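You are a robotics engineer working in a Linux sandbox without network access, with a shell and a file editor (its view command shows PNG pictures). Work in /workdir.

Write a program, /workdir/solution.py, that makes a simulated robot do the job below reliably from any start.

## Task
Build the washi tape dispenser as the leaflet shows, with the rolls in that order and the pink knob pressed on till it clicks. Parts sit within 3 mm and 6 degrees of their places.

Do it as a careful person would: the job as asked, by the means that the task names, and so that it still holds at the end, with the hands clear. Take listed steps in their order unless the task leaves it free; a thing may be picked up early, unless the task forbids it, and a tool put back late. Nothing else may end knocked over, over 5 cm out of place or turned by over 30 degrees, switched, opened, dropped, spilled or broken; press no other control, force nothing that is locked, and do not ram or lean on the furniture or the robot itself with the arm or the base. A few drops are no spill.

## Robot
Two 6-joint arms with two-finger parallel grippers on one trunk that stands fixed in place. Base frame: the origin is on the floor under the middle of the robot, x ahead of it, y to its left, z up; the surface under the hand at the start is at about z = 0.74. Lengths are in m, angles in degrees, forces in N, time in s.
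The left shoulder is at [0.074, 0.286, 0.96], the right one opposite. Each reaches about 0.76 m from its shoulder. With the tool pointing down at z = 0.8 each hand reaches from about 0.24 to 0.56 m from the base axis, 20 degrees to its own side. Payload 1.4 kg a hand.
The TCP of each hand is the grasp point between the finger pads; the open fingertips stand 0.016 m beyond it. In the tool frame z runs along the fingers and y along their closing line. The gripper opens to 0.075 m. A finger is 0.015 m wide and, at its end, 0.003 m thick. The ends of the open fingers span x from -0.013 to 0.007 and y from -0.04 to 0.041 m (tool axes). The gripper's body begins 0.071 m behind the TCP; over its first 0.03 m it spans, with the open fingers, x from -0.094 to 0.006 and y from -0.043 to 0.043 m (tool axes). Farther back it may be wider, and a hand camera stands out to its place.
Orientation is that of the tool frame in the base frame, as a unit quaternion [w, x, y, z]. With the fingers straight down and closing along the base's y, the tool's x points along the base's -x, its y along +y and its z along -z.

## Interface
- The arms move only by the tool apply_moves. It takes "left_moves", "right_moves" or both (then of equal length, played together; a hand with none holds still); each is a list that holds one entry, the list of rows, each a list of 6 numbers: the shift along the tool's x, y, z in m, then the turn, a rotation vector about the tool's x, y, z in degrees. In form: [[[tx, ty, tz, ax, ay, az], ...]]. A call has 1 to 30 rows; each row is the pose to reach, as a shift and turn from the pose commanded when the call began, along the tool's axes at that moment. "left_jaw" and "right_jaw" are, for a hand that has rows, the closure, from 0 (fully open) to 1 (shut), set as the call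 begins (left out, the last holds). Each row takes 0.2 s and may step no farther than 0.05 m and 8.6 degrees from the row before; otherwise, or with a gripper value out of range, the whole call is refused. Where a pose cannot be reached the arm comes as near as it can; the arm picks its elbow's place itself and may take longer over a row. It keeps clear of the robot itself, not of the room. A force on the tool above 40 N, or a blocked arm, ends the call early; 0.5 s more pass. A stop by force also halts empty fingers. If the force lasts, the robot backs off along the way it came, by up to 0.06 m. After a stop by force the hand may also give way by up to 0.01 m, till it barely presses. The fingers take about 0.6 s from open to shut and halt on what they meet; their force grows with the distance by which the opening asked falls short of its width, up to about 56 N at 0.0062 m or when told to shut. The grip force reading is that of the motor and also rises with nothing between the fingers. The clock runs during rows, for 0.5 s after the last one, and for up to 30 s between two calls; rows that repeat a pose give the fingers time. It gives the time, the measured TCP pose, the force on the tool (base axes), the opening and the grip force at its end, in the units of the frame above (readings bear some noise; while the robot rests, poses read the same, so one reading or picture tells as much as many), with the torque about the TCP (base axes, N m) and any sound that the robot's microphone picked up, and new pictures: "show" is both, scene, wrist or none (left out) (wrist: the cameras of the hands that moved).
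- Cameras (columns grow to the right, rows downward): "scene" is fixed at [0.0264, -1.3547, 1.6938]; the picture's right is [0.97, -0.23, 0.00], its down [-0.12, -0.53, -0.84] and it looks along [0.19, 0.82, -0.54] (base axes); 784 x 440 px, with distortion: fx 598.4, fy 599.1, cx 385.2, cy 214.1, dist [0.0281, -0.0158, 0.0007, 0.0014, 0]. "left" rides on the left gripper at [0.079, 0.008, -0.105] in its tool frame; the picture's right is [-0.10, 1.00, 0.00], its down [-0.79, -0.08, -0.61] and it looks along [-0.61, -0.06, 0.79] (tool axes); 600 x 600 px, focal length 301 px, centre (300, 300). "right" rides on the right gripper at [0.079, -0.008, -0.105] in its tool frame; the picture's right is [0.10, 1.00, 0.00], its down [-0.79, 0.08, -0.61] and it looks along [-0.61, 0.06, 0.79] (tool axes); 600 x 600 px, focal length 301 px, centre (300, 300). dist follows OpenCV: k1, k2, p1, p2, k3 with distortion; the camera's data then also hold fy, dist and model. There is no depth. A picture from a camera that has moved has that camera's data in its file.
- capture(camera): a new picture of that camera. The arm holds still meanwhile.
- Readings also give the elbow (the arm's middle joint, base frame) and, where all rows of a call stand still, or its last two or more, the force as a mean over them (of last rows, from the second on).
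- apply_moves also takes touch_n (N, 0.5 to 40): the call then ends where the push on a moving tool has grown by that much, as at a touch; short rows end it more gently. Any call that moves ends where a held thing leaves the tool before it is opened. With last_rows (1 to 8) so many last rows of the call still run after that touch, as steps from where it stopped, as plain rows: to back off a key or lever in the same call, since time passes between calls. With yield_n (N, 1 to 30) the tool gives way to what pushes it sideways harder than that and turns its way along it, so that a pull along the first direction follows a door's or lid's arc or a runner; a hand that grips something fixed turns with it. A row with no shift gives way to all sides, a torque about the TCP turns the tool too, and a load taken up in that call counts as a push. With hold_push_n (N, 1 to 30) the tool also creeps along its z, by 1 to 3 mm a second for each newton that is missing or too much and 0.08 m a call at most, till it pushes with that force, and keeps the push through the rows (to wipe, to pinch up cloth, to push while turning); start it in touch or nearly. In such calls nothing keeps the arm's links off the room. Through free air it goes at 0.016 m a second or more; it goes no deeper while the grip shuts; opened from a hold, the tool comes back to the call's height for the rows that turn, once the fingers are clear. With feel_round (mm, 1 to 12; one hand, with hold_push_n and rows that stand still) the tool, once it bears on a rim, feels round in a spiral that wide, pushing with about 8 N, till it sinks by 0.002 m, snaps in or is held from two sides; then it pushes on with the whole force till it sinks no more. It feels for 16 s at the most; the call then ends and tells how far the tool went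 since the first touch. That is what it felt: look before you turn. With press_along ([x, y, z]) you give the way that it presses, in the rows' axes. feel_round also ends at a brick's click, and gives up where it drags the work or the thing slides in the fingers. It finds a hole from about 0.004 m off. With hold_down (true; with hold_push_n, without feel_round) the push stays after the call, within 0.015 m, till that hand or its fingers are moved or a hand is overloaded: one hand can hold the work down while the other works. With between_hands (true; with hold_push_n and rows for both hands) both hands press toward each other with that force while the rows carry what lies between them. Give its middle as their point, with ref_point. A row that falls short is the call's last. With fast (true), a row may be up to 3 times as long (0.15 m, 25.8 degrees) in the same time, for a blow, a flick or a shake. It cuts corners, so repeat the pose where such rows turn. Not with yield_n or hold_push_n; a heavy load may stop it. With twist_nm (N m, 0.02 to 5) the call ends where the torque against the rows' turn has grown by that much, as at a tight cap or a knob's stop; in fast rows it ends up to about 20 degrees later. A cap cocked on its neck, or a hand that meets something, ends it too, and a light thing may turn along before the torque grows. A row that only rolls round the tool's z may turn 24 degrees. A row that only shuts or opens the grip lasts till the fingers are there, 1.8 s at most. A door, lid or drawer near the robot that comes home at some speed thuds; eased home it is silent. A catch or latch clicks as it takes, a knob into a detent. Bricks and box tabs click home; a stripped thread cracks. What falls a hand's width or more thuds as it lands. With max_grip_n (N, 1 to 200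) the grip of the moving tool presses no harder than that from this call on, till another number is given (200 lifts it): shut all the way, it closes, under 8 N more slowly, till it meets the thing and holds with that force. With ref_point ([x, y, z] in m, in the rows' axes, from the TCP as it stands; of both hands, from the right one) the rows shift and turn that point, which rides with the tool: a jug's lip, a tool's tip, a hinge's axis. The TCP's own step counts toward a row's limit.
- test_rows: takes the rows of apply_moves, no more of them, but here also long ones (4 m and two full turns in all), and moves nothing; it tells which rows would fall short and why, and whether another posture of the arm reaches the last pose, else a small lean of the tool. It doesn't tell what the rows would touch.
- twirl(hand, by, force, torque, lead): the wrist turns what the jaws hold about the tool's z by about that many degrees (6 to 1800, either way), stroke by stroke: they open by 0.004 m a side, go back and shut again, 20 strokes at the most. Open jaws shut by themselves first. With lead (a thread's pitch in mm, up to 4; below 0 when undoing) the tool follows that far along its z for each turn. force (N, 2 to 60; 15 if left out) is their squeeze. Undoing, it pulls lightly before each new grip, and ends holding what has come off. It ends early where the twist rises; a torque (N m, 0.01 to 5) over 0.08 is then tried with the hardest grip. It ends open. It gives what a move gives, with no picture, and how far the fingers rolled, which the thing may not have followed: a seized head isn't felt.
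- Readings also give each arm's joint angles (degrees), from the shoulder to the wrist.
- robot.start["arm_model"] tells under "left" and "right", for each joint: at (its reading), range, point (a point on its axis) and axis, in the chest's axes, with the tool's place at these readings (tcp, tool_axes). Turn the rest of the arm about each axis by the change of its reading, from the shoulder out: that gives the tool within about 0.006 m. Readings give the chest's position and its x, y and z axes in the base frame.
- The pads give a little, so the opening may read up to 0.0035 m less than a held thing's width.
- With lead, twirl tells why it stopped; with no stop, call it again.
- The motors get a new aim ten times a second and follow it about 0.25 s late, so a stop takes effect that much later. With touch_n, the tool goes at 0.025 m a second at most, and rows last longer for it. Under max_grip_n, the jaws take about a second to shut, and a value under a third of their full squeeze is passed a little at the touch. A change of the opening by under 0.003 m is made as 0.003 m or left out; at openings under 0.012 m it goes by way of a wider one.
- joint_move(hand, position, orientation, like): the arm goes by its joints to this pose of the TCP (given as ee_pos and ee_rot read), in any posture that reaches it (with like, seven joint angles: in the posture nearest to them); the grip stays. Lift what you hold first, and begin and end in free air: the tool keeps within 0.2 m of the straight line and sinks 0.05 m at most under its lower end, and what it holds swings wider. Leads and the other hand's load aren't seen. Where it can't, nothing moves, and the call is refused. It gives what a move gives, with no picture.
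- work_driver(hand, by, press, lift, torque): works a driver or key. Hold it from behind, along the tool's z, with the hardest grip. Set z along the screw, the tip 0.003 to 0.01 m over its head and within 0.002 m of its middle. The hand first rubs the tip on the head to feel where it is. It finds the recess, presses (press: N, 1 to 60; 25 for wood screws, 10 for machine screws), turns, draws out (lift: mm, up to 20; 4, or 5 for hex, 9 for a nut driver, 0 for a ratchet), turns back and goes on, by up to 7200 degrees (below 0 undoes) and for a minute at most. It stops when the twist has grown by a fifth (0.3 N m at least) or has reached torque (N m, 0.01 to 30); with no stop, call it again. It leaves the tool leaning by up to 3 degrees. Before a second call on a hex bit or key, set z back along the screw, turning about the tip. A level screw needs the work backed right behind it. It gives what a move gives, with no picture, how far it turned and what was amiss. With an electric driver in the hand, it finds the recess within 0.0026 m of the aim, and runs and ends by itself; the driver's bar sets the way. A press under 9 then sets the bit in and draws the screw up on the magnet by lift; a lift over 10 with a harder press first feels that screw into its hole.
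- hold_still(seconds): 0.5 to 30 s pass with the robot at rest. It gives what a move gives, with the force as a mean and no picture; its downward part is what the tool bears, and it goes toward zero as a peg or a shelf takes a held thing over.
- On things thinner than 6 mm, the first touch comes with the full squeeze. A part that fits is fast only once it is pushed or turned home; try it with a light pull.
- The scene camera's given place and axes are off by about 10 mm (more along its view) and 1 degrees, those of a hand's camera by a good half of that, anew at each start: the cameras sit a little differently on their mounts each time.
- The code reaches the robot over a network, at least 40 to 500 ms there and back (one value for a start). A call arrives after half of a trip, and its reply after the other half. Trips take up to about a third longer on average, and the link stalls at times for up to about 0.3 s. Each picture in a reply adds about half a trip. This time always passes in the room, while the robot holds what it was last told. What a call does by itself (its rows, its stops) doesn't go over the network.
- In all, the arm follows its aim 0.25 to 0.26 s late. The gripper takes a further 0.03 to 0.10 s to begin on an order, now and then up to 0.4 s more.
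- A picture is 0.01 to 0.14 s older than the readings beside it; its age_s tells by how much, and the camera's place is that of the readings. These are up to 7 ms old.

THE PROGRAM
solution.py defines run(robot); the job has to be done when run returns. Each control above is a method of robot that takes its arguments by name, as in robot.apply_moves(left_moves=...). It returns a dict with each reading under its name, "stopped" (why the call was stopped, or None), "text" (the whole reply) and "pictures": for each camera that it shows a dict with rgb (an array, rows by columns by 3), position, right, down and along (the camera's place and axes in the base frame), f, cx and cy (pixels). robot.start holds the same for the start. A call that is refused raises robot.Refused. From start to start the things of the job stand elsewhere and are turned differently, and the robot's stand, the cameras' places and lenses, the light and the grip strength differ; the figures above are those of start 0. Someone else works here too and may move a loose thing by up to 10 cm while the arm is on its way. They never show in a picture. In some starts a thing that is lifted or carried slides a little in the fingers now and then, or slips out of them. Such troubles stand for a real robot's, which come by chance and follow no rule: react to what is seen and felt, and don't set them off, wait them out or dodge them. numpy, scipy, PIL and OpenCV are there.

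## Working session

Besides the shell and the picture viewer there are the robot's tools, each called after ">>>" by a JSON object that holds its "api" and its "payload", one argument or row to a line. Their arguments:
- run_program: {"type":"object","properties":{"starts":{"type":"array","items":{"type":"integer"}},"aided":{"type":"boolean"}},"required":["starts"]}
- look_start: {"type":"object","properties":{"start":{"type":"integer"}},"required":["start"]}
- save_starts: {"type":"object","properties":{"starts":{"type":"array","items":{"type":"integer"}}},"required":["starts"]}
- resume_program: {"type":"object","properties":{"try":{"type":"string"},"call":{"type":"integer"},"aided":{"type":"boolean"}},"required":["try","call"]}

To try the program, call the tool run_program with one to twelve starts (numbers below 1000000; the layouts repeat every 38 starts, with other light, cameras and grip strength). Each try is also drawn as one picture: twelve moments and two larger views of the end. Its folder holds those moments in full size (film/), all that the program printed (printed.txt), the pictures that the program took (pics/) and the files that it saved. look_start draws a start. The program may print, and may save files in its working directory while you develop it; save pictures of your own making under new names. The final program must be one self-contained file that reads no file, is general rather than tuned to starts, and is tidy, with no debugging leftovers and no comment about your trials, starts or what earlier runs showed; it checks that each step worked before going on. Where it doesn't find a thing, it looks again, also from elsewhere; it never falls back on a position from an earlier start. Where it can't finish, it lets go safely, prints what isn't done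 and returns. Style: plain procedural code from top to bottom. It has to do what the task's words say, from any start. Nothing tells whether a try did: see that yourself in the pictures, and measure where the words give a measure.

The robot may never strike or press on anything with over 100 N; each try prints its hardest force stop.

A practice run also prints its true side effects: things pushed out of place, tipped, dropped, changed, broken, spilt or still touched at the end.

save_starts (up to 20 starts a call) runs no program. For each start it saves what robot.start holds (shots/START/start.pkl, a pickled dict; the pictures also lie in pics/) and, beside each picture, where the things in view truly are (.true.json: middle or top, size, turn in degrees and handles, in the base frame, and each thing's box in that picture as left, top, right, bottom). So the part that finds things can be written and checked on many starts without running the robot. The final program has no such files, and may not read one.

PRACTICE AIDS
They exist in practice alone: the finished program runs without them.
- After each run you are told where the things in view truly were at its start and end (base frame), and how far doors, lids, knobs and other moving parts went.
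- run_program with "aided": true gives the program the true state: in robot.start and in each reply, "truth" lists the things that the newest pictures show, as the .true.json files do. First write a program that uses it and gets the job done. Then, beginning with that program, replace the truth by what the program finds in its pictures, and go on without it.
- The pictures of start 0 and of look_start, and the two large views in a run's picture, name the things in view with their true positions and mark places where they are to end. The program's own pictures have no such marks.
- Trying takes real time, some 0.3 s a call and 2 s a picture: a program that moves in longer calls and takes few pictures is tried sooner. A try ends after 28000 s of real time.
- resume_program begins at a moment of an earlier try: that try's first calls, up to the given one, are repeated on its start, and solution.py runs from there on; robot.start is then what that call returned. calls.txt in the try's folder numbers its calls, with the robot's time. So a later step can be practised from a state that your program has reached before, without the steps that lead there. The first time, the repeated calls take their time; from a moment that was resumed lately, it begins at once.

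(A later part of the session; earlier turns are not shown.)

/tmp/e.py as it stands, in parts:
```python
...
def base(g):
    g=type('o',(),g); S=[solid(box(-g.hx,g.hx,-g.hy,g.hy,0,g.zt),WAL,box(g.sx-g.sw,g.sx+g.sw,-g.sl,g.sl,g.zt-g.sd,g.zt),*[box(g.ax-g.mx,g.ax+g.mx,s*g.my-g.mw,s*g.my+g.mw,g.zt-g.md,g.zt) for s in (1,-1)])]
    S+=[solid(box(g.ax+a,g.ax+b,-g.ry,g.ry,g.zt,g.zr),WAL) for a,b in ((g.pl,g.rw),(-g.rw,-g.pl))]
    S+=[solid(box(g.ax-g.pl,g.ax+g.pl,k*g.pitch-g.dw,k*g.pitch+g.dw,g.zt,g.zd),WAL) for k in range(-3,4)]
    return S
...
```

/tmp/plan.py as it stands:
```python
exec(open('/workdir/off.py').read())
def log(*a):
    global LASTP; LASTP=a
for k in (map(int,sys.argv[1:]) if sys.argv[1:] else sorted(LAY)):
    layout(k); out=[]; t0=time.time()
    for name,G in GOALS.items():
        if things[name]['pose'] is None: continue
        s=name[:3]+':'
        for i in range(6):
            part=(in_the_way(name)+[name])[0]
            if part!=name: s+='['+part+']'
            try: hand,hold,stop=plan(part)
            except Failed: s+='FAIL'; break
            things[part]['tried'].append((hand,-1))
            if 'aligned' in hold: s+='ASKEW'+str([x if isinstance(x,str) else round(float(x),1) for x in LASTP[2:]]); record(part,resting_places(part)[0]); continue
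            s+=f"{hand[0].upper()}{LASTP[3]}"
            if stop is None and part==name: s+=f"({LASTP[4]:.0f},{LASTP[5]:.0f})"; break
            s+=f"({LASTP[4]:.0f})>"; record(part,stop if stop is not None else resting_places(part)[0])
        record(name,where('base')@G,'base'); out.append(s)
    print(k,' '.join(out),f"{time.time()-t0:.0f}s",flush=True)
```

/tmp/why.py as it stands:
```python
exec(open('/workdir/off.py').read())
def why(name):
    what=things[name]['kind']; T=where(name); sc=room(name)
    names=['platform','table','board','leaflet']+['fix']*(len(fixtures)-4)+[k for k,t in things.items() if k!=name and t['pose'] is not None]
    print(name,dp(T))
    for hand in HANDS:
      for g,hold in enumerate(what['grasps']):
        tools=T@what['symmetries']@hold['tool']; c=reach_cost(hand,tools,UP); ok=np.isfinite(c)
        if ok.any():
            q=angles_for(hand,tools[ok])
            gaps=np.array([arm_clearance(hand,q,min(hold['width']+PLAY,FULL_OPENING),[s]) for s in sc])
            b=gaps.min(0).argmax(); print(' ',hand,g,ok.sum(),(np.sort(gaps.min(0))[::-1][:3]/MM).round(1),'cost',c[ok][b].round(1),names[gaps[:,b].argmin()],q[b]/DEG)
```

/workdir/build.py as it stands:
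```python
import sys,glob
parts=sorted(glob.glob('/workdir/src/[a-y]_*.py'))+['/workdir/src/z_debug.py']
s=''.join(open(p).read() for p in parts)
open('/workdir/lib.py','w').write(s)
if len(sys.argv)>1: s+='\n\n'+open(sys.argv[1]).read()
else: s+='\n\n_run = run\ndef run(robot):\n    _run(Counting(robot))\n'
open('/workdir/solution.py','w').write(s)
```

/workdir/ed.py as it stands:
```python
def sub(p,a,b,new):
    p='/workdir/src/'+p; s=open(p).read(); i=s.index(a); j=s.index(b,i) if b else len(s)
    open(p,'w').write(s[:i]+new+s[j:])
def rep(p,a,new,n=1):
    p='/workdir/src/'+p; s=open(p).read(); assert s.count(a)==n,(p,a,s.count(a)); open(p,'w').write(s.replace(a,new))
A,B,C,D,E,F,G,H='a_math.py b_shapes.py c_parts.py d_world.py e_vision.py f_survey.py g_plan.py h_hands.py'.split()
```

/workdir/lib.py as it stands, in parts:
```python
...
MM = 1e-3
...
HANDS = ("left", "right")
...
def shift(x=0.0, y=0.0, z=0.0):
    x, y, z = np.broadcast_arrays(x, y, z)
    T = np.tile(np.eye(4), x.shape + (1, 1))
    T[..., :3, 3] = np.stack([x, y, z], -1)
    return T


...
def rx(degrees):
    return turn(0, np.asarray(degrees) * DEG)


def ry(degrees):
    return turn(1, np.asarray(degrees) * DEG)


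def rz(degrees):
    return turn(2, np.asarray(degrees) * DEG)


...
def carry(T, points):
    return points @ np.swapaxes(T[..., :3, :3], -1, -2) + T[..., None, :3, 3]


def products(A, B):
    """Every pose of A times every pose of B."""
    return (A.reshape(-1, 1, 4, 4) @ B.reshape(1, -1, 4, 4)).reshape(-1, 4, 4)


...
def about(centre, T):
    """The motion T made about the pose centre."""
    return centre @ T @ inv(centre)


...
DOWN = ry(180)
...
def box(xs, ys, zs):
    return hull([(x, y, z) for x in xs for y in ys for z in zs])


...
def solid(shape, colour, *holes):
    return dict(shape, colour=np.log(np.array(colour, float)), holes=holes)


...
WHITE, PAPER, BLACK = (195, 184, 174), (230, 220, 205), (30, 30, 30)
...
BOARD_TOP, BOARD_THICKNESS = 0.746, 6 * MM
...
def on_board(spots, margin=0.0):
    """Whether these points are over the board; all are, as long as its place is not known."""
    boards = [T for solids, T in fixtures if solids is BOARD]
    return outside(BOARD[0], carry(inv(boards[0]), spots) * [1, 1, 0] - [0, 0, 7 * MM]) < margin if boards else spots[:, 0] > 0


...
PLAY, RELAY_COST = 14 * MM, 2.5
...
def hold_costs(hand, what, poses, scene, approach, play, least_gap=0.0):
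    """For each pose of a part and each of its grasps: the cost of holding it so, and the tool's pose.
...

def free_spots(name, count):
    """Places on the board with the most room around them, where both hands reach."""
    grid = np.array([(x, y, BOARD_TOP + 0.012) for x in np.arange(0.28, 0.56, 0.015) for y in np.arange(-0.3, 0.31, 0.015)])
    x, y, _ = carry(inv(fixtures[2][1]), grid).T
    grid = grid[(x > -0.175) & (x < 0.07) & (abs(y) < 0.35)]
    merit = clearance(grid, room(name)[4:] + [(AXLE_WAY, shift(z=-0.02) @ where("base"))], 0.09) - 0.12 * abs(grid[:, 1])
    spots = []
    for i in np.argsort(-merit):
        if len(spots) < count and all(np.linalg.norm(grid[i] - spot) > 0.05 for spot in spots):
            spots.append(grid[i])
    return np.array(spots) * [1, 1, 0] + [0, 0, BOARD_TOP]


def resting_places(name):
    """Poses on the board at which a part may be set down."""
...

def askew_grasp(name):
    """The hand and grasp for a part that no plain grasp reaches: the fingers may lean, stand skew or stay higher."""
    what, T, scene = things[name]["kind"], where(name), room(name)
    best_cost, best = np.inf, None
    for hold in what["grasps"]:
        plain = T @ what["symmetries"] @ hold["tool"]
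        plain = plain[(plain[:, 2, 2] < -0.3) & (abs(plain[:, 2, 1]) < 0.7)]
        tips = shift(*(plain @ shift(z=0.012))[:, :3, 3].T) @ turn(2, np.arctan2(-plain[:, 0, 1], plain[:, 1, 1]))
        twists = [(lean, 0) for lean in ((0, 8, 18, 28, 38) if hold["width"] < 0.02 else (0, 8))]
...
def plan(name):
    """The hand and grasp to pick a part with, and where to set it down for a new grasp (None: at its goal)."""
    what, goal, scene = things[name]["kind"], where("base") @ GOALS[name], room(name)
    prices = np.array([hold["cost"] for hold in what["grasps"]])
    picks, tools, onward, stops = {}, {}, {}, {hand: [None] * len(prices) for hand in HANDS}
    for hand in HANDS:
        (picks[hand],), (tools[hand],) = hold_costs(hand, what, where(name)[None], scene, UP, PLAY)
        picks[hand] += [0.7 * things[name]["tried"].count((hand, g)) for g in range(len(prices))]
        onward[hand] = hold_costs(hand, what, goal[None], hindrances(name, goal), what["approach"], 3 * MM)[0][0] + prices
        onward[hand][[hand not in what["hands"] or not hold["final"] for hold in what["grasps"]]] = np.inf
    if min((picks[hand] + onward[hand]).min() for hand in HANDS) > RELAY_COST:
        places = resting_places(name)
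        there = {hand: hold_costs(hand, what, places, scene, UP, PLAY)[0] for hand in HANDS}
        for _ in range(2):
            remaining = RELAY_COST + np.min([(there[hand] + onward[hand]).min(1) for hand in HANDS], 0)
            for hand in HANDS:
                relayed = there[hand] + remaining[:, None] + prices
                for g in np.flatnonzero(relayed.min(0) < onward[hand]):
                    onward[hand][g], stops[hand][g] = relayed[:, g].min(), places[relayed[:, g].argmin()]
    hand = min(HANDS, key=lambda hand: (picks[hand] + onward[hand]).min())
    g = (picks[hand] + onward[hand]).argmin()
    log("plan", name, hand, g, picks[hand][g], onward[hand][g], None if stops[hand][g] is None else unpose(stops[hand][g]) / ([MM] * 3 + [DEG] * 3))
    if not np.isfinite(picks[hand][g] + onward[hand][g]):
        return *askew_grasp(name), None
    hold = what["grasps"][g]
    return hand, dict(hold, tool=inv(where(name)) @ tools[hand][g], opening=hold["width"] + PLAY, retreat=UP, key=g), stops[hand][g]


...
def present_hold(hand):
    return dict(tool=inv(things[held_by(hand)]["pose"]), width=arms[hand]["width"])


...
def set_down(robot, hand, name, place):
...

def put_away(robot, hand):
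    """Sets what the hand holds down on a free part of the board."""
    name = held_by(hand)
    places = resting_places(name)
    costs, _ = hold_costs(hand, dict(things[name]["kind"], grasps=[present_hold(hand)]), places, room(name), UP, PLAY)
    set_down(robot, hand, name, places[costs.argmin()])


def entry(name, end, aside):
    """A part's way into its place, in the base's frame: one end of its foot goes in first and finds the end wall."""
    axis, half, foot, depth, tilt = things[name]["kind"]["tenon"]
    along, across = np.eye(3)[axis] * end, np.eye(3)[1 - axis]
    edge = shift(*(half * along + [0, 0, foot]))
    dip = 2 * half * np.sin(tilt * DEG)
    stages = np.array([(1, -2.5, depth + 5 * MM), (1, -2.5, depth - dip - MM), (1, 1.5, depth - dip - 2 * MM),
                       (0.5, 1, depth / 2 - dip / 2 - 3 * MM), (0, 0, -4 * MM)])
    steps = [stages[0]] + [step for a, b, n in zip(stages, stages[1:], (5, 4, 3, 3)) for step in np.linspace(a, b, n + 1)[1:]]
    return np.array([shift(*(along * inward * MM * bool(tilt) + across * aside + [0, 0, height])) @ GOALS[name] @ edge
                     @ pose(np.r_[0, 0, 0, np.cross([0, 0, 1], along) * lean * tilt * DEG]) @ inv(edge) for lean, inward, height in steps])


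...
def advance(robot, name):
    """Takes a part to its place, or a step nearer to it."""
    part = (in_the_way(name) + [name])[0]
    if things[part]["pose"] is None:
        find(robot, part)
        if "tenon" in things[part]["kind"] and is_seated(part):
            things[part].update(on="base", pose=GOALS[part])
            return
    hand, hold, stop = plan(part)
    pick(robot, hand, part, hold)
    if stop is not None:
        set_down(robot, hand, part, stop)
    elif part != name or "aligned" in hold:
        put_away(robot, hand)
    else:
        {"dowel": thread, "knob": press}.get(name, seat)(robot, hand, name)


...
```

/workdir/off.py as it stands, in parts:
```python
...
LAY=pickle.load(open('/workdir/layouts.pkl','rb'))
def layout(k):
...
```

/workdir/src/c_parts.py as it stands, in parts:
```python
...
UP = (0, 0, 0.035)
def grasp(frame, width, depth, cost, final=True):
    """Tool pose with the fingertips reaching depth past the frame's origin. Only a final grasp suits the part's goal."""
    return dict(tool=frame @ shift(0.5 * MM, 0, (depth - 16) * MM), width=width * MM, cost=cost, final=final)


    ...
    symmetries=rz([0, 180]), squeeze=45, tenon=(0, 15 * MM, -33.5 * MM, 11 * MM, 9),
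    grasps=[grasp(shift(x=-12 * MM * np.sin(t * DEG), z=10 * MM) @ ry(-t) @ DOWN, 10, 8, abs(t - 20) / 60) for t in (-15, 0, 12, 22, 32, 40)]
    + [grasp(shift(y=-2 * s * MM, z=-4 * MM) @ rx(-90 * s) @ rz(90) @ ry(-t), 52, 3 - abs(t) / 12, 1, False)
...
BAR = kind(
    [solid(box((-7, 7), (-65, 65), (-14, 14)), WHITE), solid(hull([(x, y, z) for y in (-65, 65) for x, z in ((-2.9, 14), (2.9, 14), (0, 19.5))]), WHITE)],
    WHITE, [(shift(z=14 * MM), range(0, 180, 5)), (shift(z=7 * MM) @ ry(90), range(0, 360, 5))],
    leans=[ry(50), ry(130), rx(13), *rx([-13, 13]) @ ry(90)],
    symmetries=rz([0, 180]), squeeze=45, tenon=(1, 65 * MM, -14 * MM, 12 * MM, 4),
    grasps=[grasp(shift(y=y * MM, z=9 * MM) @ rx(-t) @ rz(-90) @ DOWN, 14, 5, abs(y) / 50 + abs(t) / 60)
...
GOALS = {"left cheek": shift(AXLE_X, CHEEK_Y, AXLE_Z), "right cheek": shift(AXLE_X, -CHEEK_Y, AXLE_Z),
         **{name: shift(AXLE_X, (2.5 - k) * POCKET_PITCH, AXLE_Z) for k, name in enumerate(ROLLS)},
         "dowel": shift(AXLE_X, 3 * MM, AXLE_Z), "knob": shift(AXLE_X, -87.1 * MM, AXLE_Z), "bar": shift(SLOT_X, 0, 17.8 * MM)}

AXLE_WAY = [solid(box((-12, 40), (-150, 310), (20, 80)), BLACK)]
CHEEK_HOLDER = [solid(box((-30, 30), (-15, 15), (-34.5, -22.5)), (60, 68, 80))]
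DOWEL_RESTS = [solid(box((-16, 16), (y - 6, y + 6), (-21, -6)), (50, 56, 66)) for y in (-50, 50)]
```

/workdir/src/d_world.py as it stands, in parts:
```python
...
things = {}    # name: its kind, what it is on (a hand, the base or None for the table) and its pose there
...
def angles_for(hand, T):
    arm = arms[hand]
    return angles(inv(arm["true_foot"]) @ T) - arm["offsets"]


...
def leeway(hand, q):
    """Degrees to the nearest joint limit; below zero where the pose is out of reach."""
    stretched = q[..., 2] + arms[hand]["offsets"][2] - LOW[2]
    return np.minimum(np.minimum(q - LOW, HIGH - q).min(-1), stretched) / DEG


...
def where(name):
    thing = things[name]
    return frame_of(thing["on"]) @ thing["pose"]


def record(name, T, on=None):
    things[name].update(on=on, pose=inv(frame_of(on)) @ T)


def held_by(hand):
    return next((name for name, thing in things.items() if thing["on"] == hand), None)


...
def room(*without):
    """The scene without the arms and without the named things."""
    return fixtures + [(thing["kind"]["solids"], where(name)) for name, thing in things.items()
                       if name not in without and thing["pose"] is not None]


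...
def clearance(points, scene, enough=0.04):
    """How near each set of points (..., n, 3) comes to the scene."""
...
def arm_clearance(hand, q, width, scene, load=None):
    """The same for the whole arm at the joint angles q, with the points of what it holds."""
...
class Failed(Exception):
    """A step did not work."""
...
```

```bash
cd /workdir && cat > /tmp/e3.py <<'EOF'
exec(open('/workdir/ed.py').read())
rep(C,"for t in (-15, 0, 12, 22, 32, 40)]","for t in (-15, 0, 12, 22, 32, 40, 46, 52)]")
rep(C,"AXLE_WAY = [solid(box((-12, 40), (-150, 310), (20, 80)), BLACK)]","AXLE_WAY = [solid(box((-12, 40), (-150, 310), (20, 80)), BLACK)]\nHAND_WAY = AXLE_WAY + [solid(box((-160, 120), (-150, 150), (0, 80)), BLACK)]")
sub(G,"def free_spots(","def askew_grasp(",'''def resting_places(name, way):
    """Poses at which a part may be set down: on the board, with the most room around, and clear of a way at the base."""
    what, scene = things[name]["kind"], room(name)[4:] + [(way, where("base")), (way, shift(z=-0.02) @ where("base"))]
    grid = np.array([(x, y, BOARD_TOP + 0.012) for x in np.arange(0.28, 0.56, 0.015) for y in np.arange(-0.33, 0.34, 0.015)])
    grid = grid[on_board(grid, -0.001) & on_board(grid + [0.04, 0.04, 0]) & on_board(grid - [0.035, 0.04, 0])]
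    spots = []
    for spot in grid[np.argsort(0.12 * abs(grid[:, 1]) - clearance(grid, scene, 0.09))]:
        if len(spots) < 8 and all(np.linalg.norm(spot - other) > 0.05 for other in spots):
            spots.append(spot)
    rests = np.array([rz(yaw) @ rest for rest, yaws in what["stands"] for yaw in yaws])
    places = products(shift(*np.array(spots)[:, :2].T, BOARD_TOP), rests)
    points = carry(places, what["skin"])
    free = (clearance(points, scene, 0.02).min(1) > 0.012) & on_board(points.reshape(-1, 3)).reshape(len(places), -1).all(1)
    if not free.any():
        raise Failed(f"there is no room to set the {name} down")
    return places[free]


def parking_place(hand, name, hold):
    """Where to leave a part that is held so: lying low and, if that can be, out of the hands' way."""
    for way in (HAND_WAY, AXLE_WAY):
        places = resting_places(name, way)
        costs = hold_costs(hand, dict(things[name]["kind"], grasps=[hold]), places, room(name), UP, PLAY)[0][:, 0] + 60 * places[:, 2, 3]
        if np.isfinite(costs.min()):
            return places[costs.argmin()]
    raise Failed(f"there is no room to set the {name} down")


''')
rep(G,"places = resting_places(name)\n","places = resting_places(name, AXLE_WAY)\n")
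sub(H,"def put_away(","def entry(",'''def put_away(robot, hand):
    name = held_by(hand)
    set_down(robot, hand, name, parking_place(hand, name, present_hold(hand)))


''')
rep(H,'''    if stop is not None:
        set_down(robot, hand, part, stop)
    elif part != name or "aligned" in hold:
        put_away(robot, hand)
''','''    if part != name or "aligned" in hold:
        put_away(robot, hand)
    elif stop is not None:
        set_down(robot, hand, part, stop)
''')
s=open('/tmp/plan.py').read()
s=s.replace("record(part,resting_places(part)[0]); continue","record(part,parking_place(hand,part,hold)); continue").replace("stop if stop is not None else resting_places(part)[0]","stop if part==name else parking_place(hand,part,hold)")
open('/tmp/plan.py','w').write(s)
EOF
python3 /tmp/e3.py && python3 build.py && (python3 /tmp/plan.py $(seq 0 2 37) > /tmp/p1.txt 2>&1 &) ; python3 /tmp/plan.py $(seq 1 2 37) > /tmp/p2.txt 2>&1; sleep 20; cat /tmp/p1.txt /tmp/p2.txt | sort -n | python3 -c "
import sys,re
for l in sys.stdin:
    w=re.findall(r'\w{3}:.*?(?= \w{3}:| \d+s$)',l)
    print(l.split()[0],*[x for x in w if 'ASKEW' in x or 'FAIL' in x or '[' in x or x.count('>')>1 or max(map(int,re.findall(r'[(,](\d+)',x)+['0']))>=4], '' if w else l)
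"
```

```text
0 ora:L5(0)>R7(1)>R9(0,0) kno:ASKEW['left', 5.3, 8.0, 0.0, 6.0, -1.1, 28.5]ASKEW['left', 2.4, 0.0, 0.0, 6.0, 2.7, 28.5]R14(0)>R8(0,2) 
1 
2 
3 dow:[bar]R15(0)>L1(0,2) 
4 blu:R5(5)>L0(1)>R9(0,0) 
5 dow:L1(0,5) kno:R8(2,4) 
6 bar:ASKEW['right', 15.4, 0.0, 35.0, 3.0, -4.8, 33.5]R42(1)>R16(1,2) 
7 
8 
9 
10 dow:L1(0,4) kno:R6(0,5) 
11 
12 
13 
14 gre:L5(0)>R0(0)>L9(0,0) dow:L1(0,4) 
15 
16 
17 
18 gre:L3(1)>R0(1)>R9(0,0) 
19 
20 dow:[bar]R15(0)>L1(0,2) 
21 
22 
23 lef:[green]ASKEW['left', 4.4, 8.0, 0.0, 3.0, 0.1, 45.0]L4(0,0) pur:L7(1)>L0(1)>L9(0,3) bar:L29(0,6) 
24 gre:L5(0)>R0(1)>L9(0,0) pur:L5(0)>R0(1)>L9(0,3) 
25 
26 dow:L1(0,4) kno:R7(0,4) 
27 
28 kno:R7(1,4) bar:L29(0,4) 
29 lef:[bar]ASKEW['left', 3.2, 28.0, 0.0, 0.0, 6.6, 14.0]L6(0,1) gre:L7(1)>L9(0)>R9(0,0) blu:L7(0)>L9(0)>R9(0,0) bar:ASKEW['left', 0.1, 0.0, 0.0, 0.0, 13.0, 14.0]ASKEW['left', 0.0, 0.0, 0.0, 0.0, 19.5, 14.0]ASKEW['left', 0.0, 0.0, 0.0, 0.0, 19.5, 14.0]ASKEW['left', 0.0, 0.0, 0.0, 0.0, 19.5, 14.0]ASKEW['left', 0.0, 0.0, 0.0, 0.0, 19.5, 14.0]ASKEW['left', 0.0, 0.0, 0.0, 0.0, 19.5, 14.0] 
30 
31 
32 dow:[bar]L15(0)>L1(0,2) 
33 lef:[red]R7(1)>L3(0,0) 
34 kno:R7(1,4) 
35 dow:[bar]L15(1)>L1(0,2) 
36 gre:L4(1)>R7(1)>R9(0,0) 
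37 bar:R29(0,4) 
```

```bash
cd /workdir && cat > /tmp/d.py <<'EOF'
exec(open('/tmp/why.py').read())
print(sorted([(round([t for t in LAY[k] if t['name']=='dowel'][0]['centre'][0]+.163,3),round([t for t in LAY[k] if t['name']=='dowel'][0]['centre'][1],2),k) for k in LAY])[-12:])
for k in (29,23,37):
  layout(k); G=where('base')@GOALS['bar']
  for n in list(GOALS)[:-1]: record(n,where('base')@GOALS[n],'base')
  for lean in (0,3,6):
    out=[]
    for t in (0,15,30,45,55,62,70):
        best=(-99,)
        for y in (-55,-30,0,30,55):
            for hand in HANDS:
                T=about(shift(*G[:3,3]),ry(-lean))@G@BAR['symmetries']@grasp(shift(y=y*MM,z=9*MM)@rx(-t)@rz(-90)@DOWN,14,5,0)['tool']
                q=angles_for(hand,np.array([T,shift(z=0.025)@T])); l=leeway(hand,q).min(0); i=l.argmax()
                best=max(best,(round(l[i],1),hand[0],y,round(arm_clearance(hand,q[0,i],0.017,room('bar'))/MM)))
        out.append((t,*[x if isinstance(x,str) else float(x) for x in best]))
    print(k,lean,out)
layout(0); why('knob')
EOF
python3 /tmp/d.py | cut -c1-250 | head -40
```

```text
[(0.526, 0.08, 1), (0.526, 0.08, 33), (0.526, 0.13, 10), (0.526, 0.13, 26), (0.576, -0.07, 4), (0.576, -0.07, 25), (0.576, -0.02, 34), (0.576, 0.13, 8), (0.576, 0.13, 14), (0.576, 0.13, 24), (0.626, -0.02, 29), (0.626, 0.08, 23)]
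29 0 [(0, -8.2, 'r', 55.0, 17.0), (15, -8.2, 'r', 55.0, 12.0), (30, -8.2, 'r', 55.0, 2.0), (45, -4.0, 'r', 55.0, 2.0), (55, 15.0, 'r', 55.0, 2.0), (62, 21.7, 'r', 30.0, -9.0), (70, 24.4, 'r', -55.0, -23.0)]
29 3 [(0, -8.2, 'r', 55.0, 18.0), (15, -8.2, 'r', 55.0, 13.0), (30, -8.2, 'r', 55.0, 0.0), (45, 17.0, 'r', 55.0, 2.0), (55, 25.2, 'r', 55.0, 2.0), (62, 29.0, 'r', 30.0, -11.0), (70, 27.1, 'l', -30.0, -24.0)]
29 6 [(0, -8.2, 'r', 55.0, 15.0), (15, -8.2, 'r', 55.0, 13.0), (30, 10.8, 'r', 55.0, 0.0), (45, 27.2, 'r', 55.0, 2.0), (55, 32.9, 'r', 55.0, 2.0), (62, 31.6, 'l', 30.0, -11.0), (70, 28.0, 'l', -30.0, -25.0)]
23 0 [(0, -8.2, 'r', 55.0, 14.0), (15, -8.2, 'r', 55.0, 15.0), (30, -8.2, 'r', 55.0, 11.0), (45, 5.7, 'l', 55.0, 2.0), (55, 15.1, 'l', 0.0, -3.0), (62, 21.7, 'l', -30.0, -9.0), (70, 24.7, 'r', 55.0, -23.0)]
23 3 [(0, -8.2, 'r', 55.0, 14.0), (15, -8.2, 'r', 55.0, 16.0), (30, 9.6, 'l', 55.0, -1.0), (45, 20.6, 'l', 55.0, 2.0), (55, 25.3, 'l', 0.0, 0.0), (62, 28.9, 'l', -30.0, -11.0), (70, 27.1, 'r', 30.0, -24.0)]
23 6 [(0, 12.9, 'l', -55.0, 4.0), (15, 5.5, 'l', 55.0, 3.0), (30, 23.4, 'l', 55.0, 0.0), (45, 30.2, 'l', 55.0, 2.0), (55, 33.0, 'l', 0.0, 1.0), (62, 30.8, 'l', -55.0, -15.0), (70, 28.1, 'r', 30.0, -25.0)]
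37 0 [(0, 17.1, 'r', 55.0, 5.0), (15, 33.0, 'r', 55.0, -1.0), (30, 45.2, 'r', 55.0, -1.0), (45, 49.9, 'r', -55.0, -7.0), (55, 43.0, 'l', -55.0, -11.0), (62, 37.3, 'l', -55.0, -15.0), (70, 31.3, 'l', -55.0, -23.0)]
37 3 [(0, 23.8, 'r', 55.0, 5.0), (15, 38.6, 'r', 55.0, 1.0), (30, 50.5, 'r', 55.0, -1.0), (45, 52.0, 'l', -30.0, 2.0), (55, 44.5, 'l', -55.0, -11.0), (62, 38.6, 'l', -55.0, -16.0), (70, 32.4, 'l', -55.0, -24.0)]
37 6 [(0, 29.7, 'r', 55.0, 4.0), (15, 44.0, 'r', 55.0, 3.0), (30, 55.6, 'r', 30.0, 2.0), (45, 53.6, 'l', -30.0, 2.0), (55, 46.0, 'l', -55.0, -11.0), (62, 39.9, 'l', -55.0, -15.0), (70, 33.5, 'l', -55.0, -25.0)]
knob [208.    25.   754.   -89.   -15.69 -15.69]
  left 0 18 [-4.  -7.4 -7.4] cost 0.1 platform [-49.35  40.25 106.47  43.18 -11.32  48.37]
  left 1 18 [-28.2 -28.2 -30.2] cost 2.2 platform [-55.9   16.84 148.33  -2.81   2.71 113.2 ]
  left 2 17 [-40.6 -40.7 -47.8] cost 0.1 platform [-74.66  31.56 121.35  21.6   19.26 -16.27]
  left 3 15 [-41.9 -46.5 -54.9] cost 0.1 platform [-72.54  21.57 138.41  -0.85  13.74 -22.66]
  left 4 14 [-42.2 -44.  -45.2] cost 0.3 platform [-68.63  16.83 153.47 -25.48   5.38 -28.48]
  left 5 13 [-33.6 -36.1 -38.4] cost 1.5 platform [ -56.9    25.94  125.34   30.93  -21.11 -110.3 ]
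  left 6 12 [-25.6 -28.9 -34.6] cost 2.5 platform [ -54.14   27.96  122.83   34.68  -25.55 -114.12]
  left 7 10 [-23.5 -29.  -33.8] cost 0.7 platform [ -49.87   24.6   131.16   21.99  -33.74 -103.84]
  left 8 8 [-19.3 -23.8 -32.2] cost 1.1 platform [ -47.59   26.51  129.45   24.74  -37.62 -107.42]
  right 0 14 [-4.  -7.4 -7.4] cost 0.1 platform [ 54.    46.57  94.17  48.21  12.09 -53.05]
  right 1 17 [-28.2 -30.2 -30.2] cost 0.2 platform [ 71.5   49.99  86.37  52.37 -15.61 -14.98]
  right 2 17 [-40.6 -40.7 -47.8] cost 0.1 platform [ 76.66  39.14 107.15  28.91 -19.44  14.16]
  right 3 15 [-41.9 -46.5 -54.9] cost 0.1 platform [ 75.13  28.68 125.89   5.18 -14.65  20.16]
  right 4 14 [-41.9 -44.  -45.2] cost 0.1 platform [ 72.28  23.06 142.05 -19.95  -7.47  25.48]
  right 5 13 [-33.6 -36.1 -38.4] cost 0.9 platform [ 61.43  32.42 114.17  33.88  21.21 105.45]
  right 6 12 [-25.6 -28.9 -34.6] cost 1.3 platform [ 58.94  34.09 111.99  37.09  25.92 108.82]
  right 7 12 [-17.9 -23.5 -29. ] cost 2.1 platform [ 56.56  36.22 109.4   40.8   30.4  112.45]
  right 8 12 [-10.2 -19.3 -23.8] cost 3.1 platform [ 54.75  38.26 107.04  44.17  33.8  115.58]
```

```bash
cd /workdir && wc -l src/*.py && cat build.py && cat ed.py && cat lg.sh && cat /tmp/plan.py /tmp/why.py
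```

```text
  115 src/a_math.py
  137 src/b_shapes.py
  114 src/c_parts.py
  284 src/d_world.py
  242 src/e_vision.py
  220 src/f_survey.py
  157 src/g_plan.py
  502 src/h_hands.py
   39 src/z_debug.py
 1810 total
import sys,glob
parts=sorted(glob.glob('/workdir/src/[a-y]_*.py'))+['/workdir/src/z_debug.py']
s=''.join(open(p).read() for p in parts)
open('/workdir/lib.py','w').write(s)
if len(sys.argv)>1: s+='\n\n'+open(sys.argv[1]).read()
else: s+='\n\n_run = run\ndef run(robot):\n    _run(Counting(robot))\n'
open('/workdir/solution.py','w').write(s)
def sub(p,a,b,new):
    p='/workdir/src/'+p; s=open(p).read(); i=s.index(a); j=s.index(b,i) if b else len(s)
    open(p,'w').write(s[:i]+new+s[j:])
def rep(p,a,new,n=1):
    p='/workdir/src/'+p; s=open(p).read(); assert s.count(a)==n,(p,a,s.count(a)); open(p,'w').write(s.replace(a,new))
A,B,C,D,E,F,G,H='a_math.py b_shapes.py c_parts.py d_world.py e_vision.py f_survey.py g_plan.py h_hands.py'.split()
#!/bin/bash
# lg.sh run... : short digest
for r in "$@"; do for d in /workdir/runs/${r}_*; do echo "== $(basename $d) $(tail -1 $d/log.txt | cut -c1-22)"; grep "FAILED\|GAVE\|TEXT" $d/log.txt | cut -c1-170 | head -${N:-14}; echo "downs: $(grep ' down ' $d/log.txt | grep -v 'set down' | awk '{printf "%s ", substr($5,1,3)}') pecks $(grep -c peck $d/log.txt) dowel $(grep -c 'dowel at' $d/log.txt)"; cat $d/printed.txt | tail -5; done; done
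exec(open('/workdir/off.py').read())
def log(*a):
    global LASTP; LASTP=a
for k in (map(int,sys.argv[1:]) if sys.argv[1:] else sorted(LAY)):
    layout(k); out=[]; t0=time.time()
    for name,G in GOALS.items():
        if things[name]['pose'] is None: continue
        s=name[:3]+':'
        for i in range(6):
            part=(in_the_way(name)+[name])[0]
            if part!=name: s+='['+part+']'
            try: hand,hold,stop=plan(part)
            except Failed: s+='FAIL'; break
            things[part]['tried'].append((hand,-1))
            if 'aligned' in hold: s+='ASKEW'+str([x if isinstance(x,str) else round(float(x),1) for x in LASTP[2:]]); record(part,parking_place(hand,part,hold)); continue
            s+=f"{hand[0].upper()}{LASTP[3]}"
            if stop is None and part==name: s+=f"({LASTP[4]:.0f},{LASTP[5]:.0f})"; break
            s+=f"({LASTP[4]:.0f})>"; record(part,stop if part==name else parking_place(hand,part,hold))
        record(name,where('base')@G,'base'); out.append(s)
    print(k,' '.join(out),f"{time.time()-t0:.0f}s",flush=True)
exec(open('/workdir/off.py').read())
def why(name):
    what=things[name]['kind']; T=where(name); sc=room(name)
    names=['platform','table','board','leaflet']+['fix']*(len(fixtures)-4)+[k for k,t in things.items() if k!=name and t['pose'] is not None]
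    print(name,dp(T))
    for hand in HANDS:
      for g,hold in enumerate(what['grasps']):
        tools=T@what['symmetries']@hold['tool']; c=reach_cost(hand,tools,UP); ok=np.isfinite(c)
        if ok.any():
            q=angles_for(hand,tools[ok])
            gaps=np.array([arm_clearance(hand,q,min(hold['width']+PLAY,FULL_OPENING),[s]) for s in sc])
            b=gaps.min(0).argmax(); print(' ',hand,g,ok.sum(),(np.sort(gaps.min(0))[::-1][:3]/MM).round(1),'cost',c[ok][b].round(1),names[gaps[:,b].argmin()],q[b]/DEG)
```

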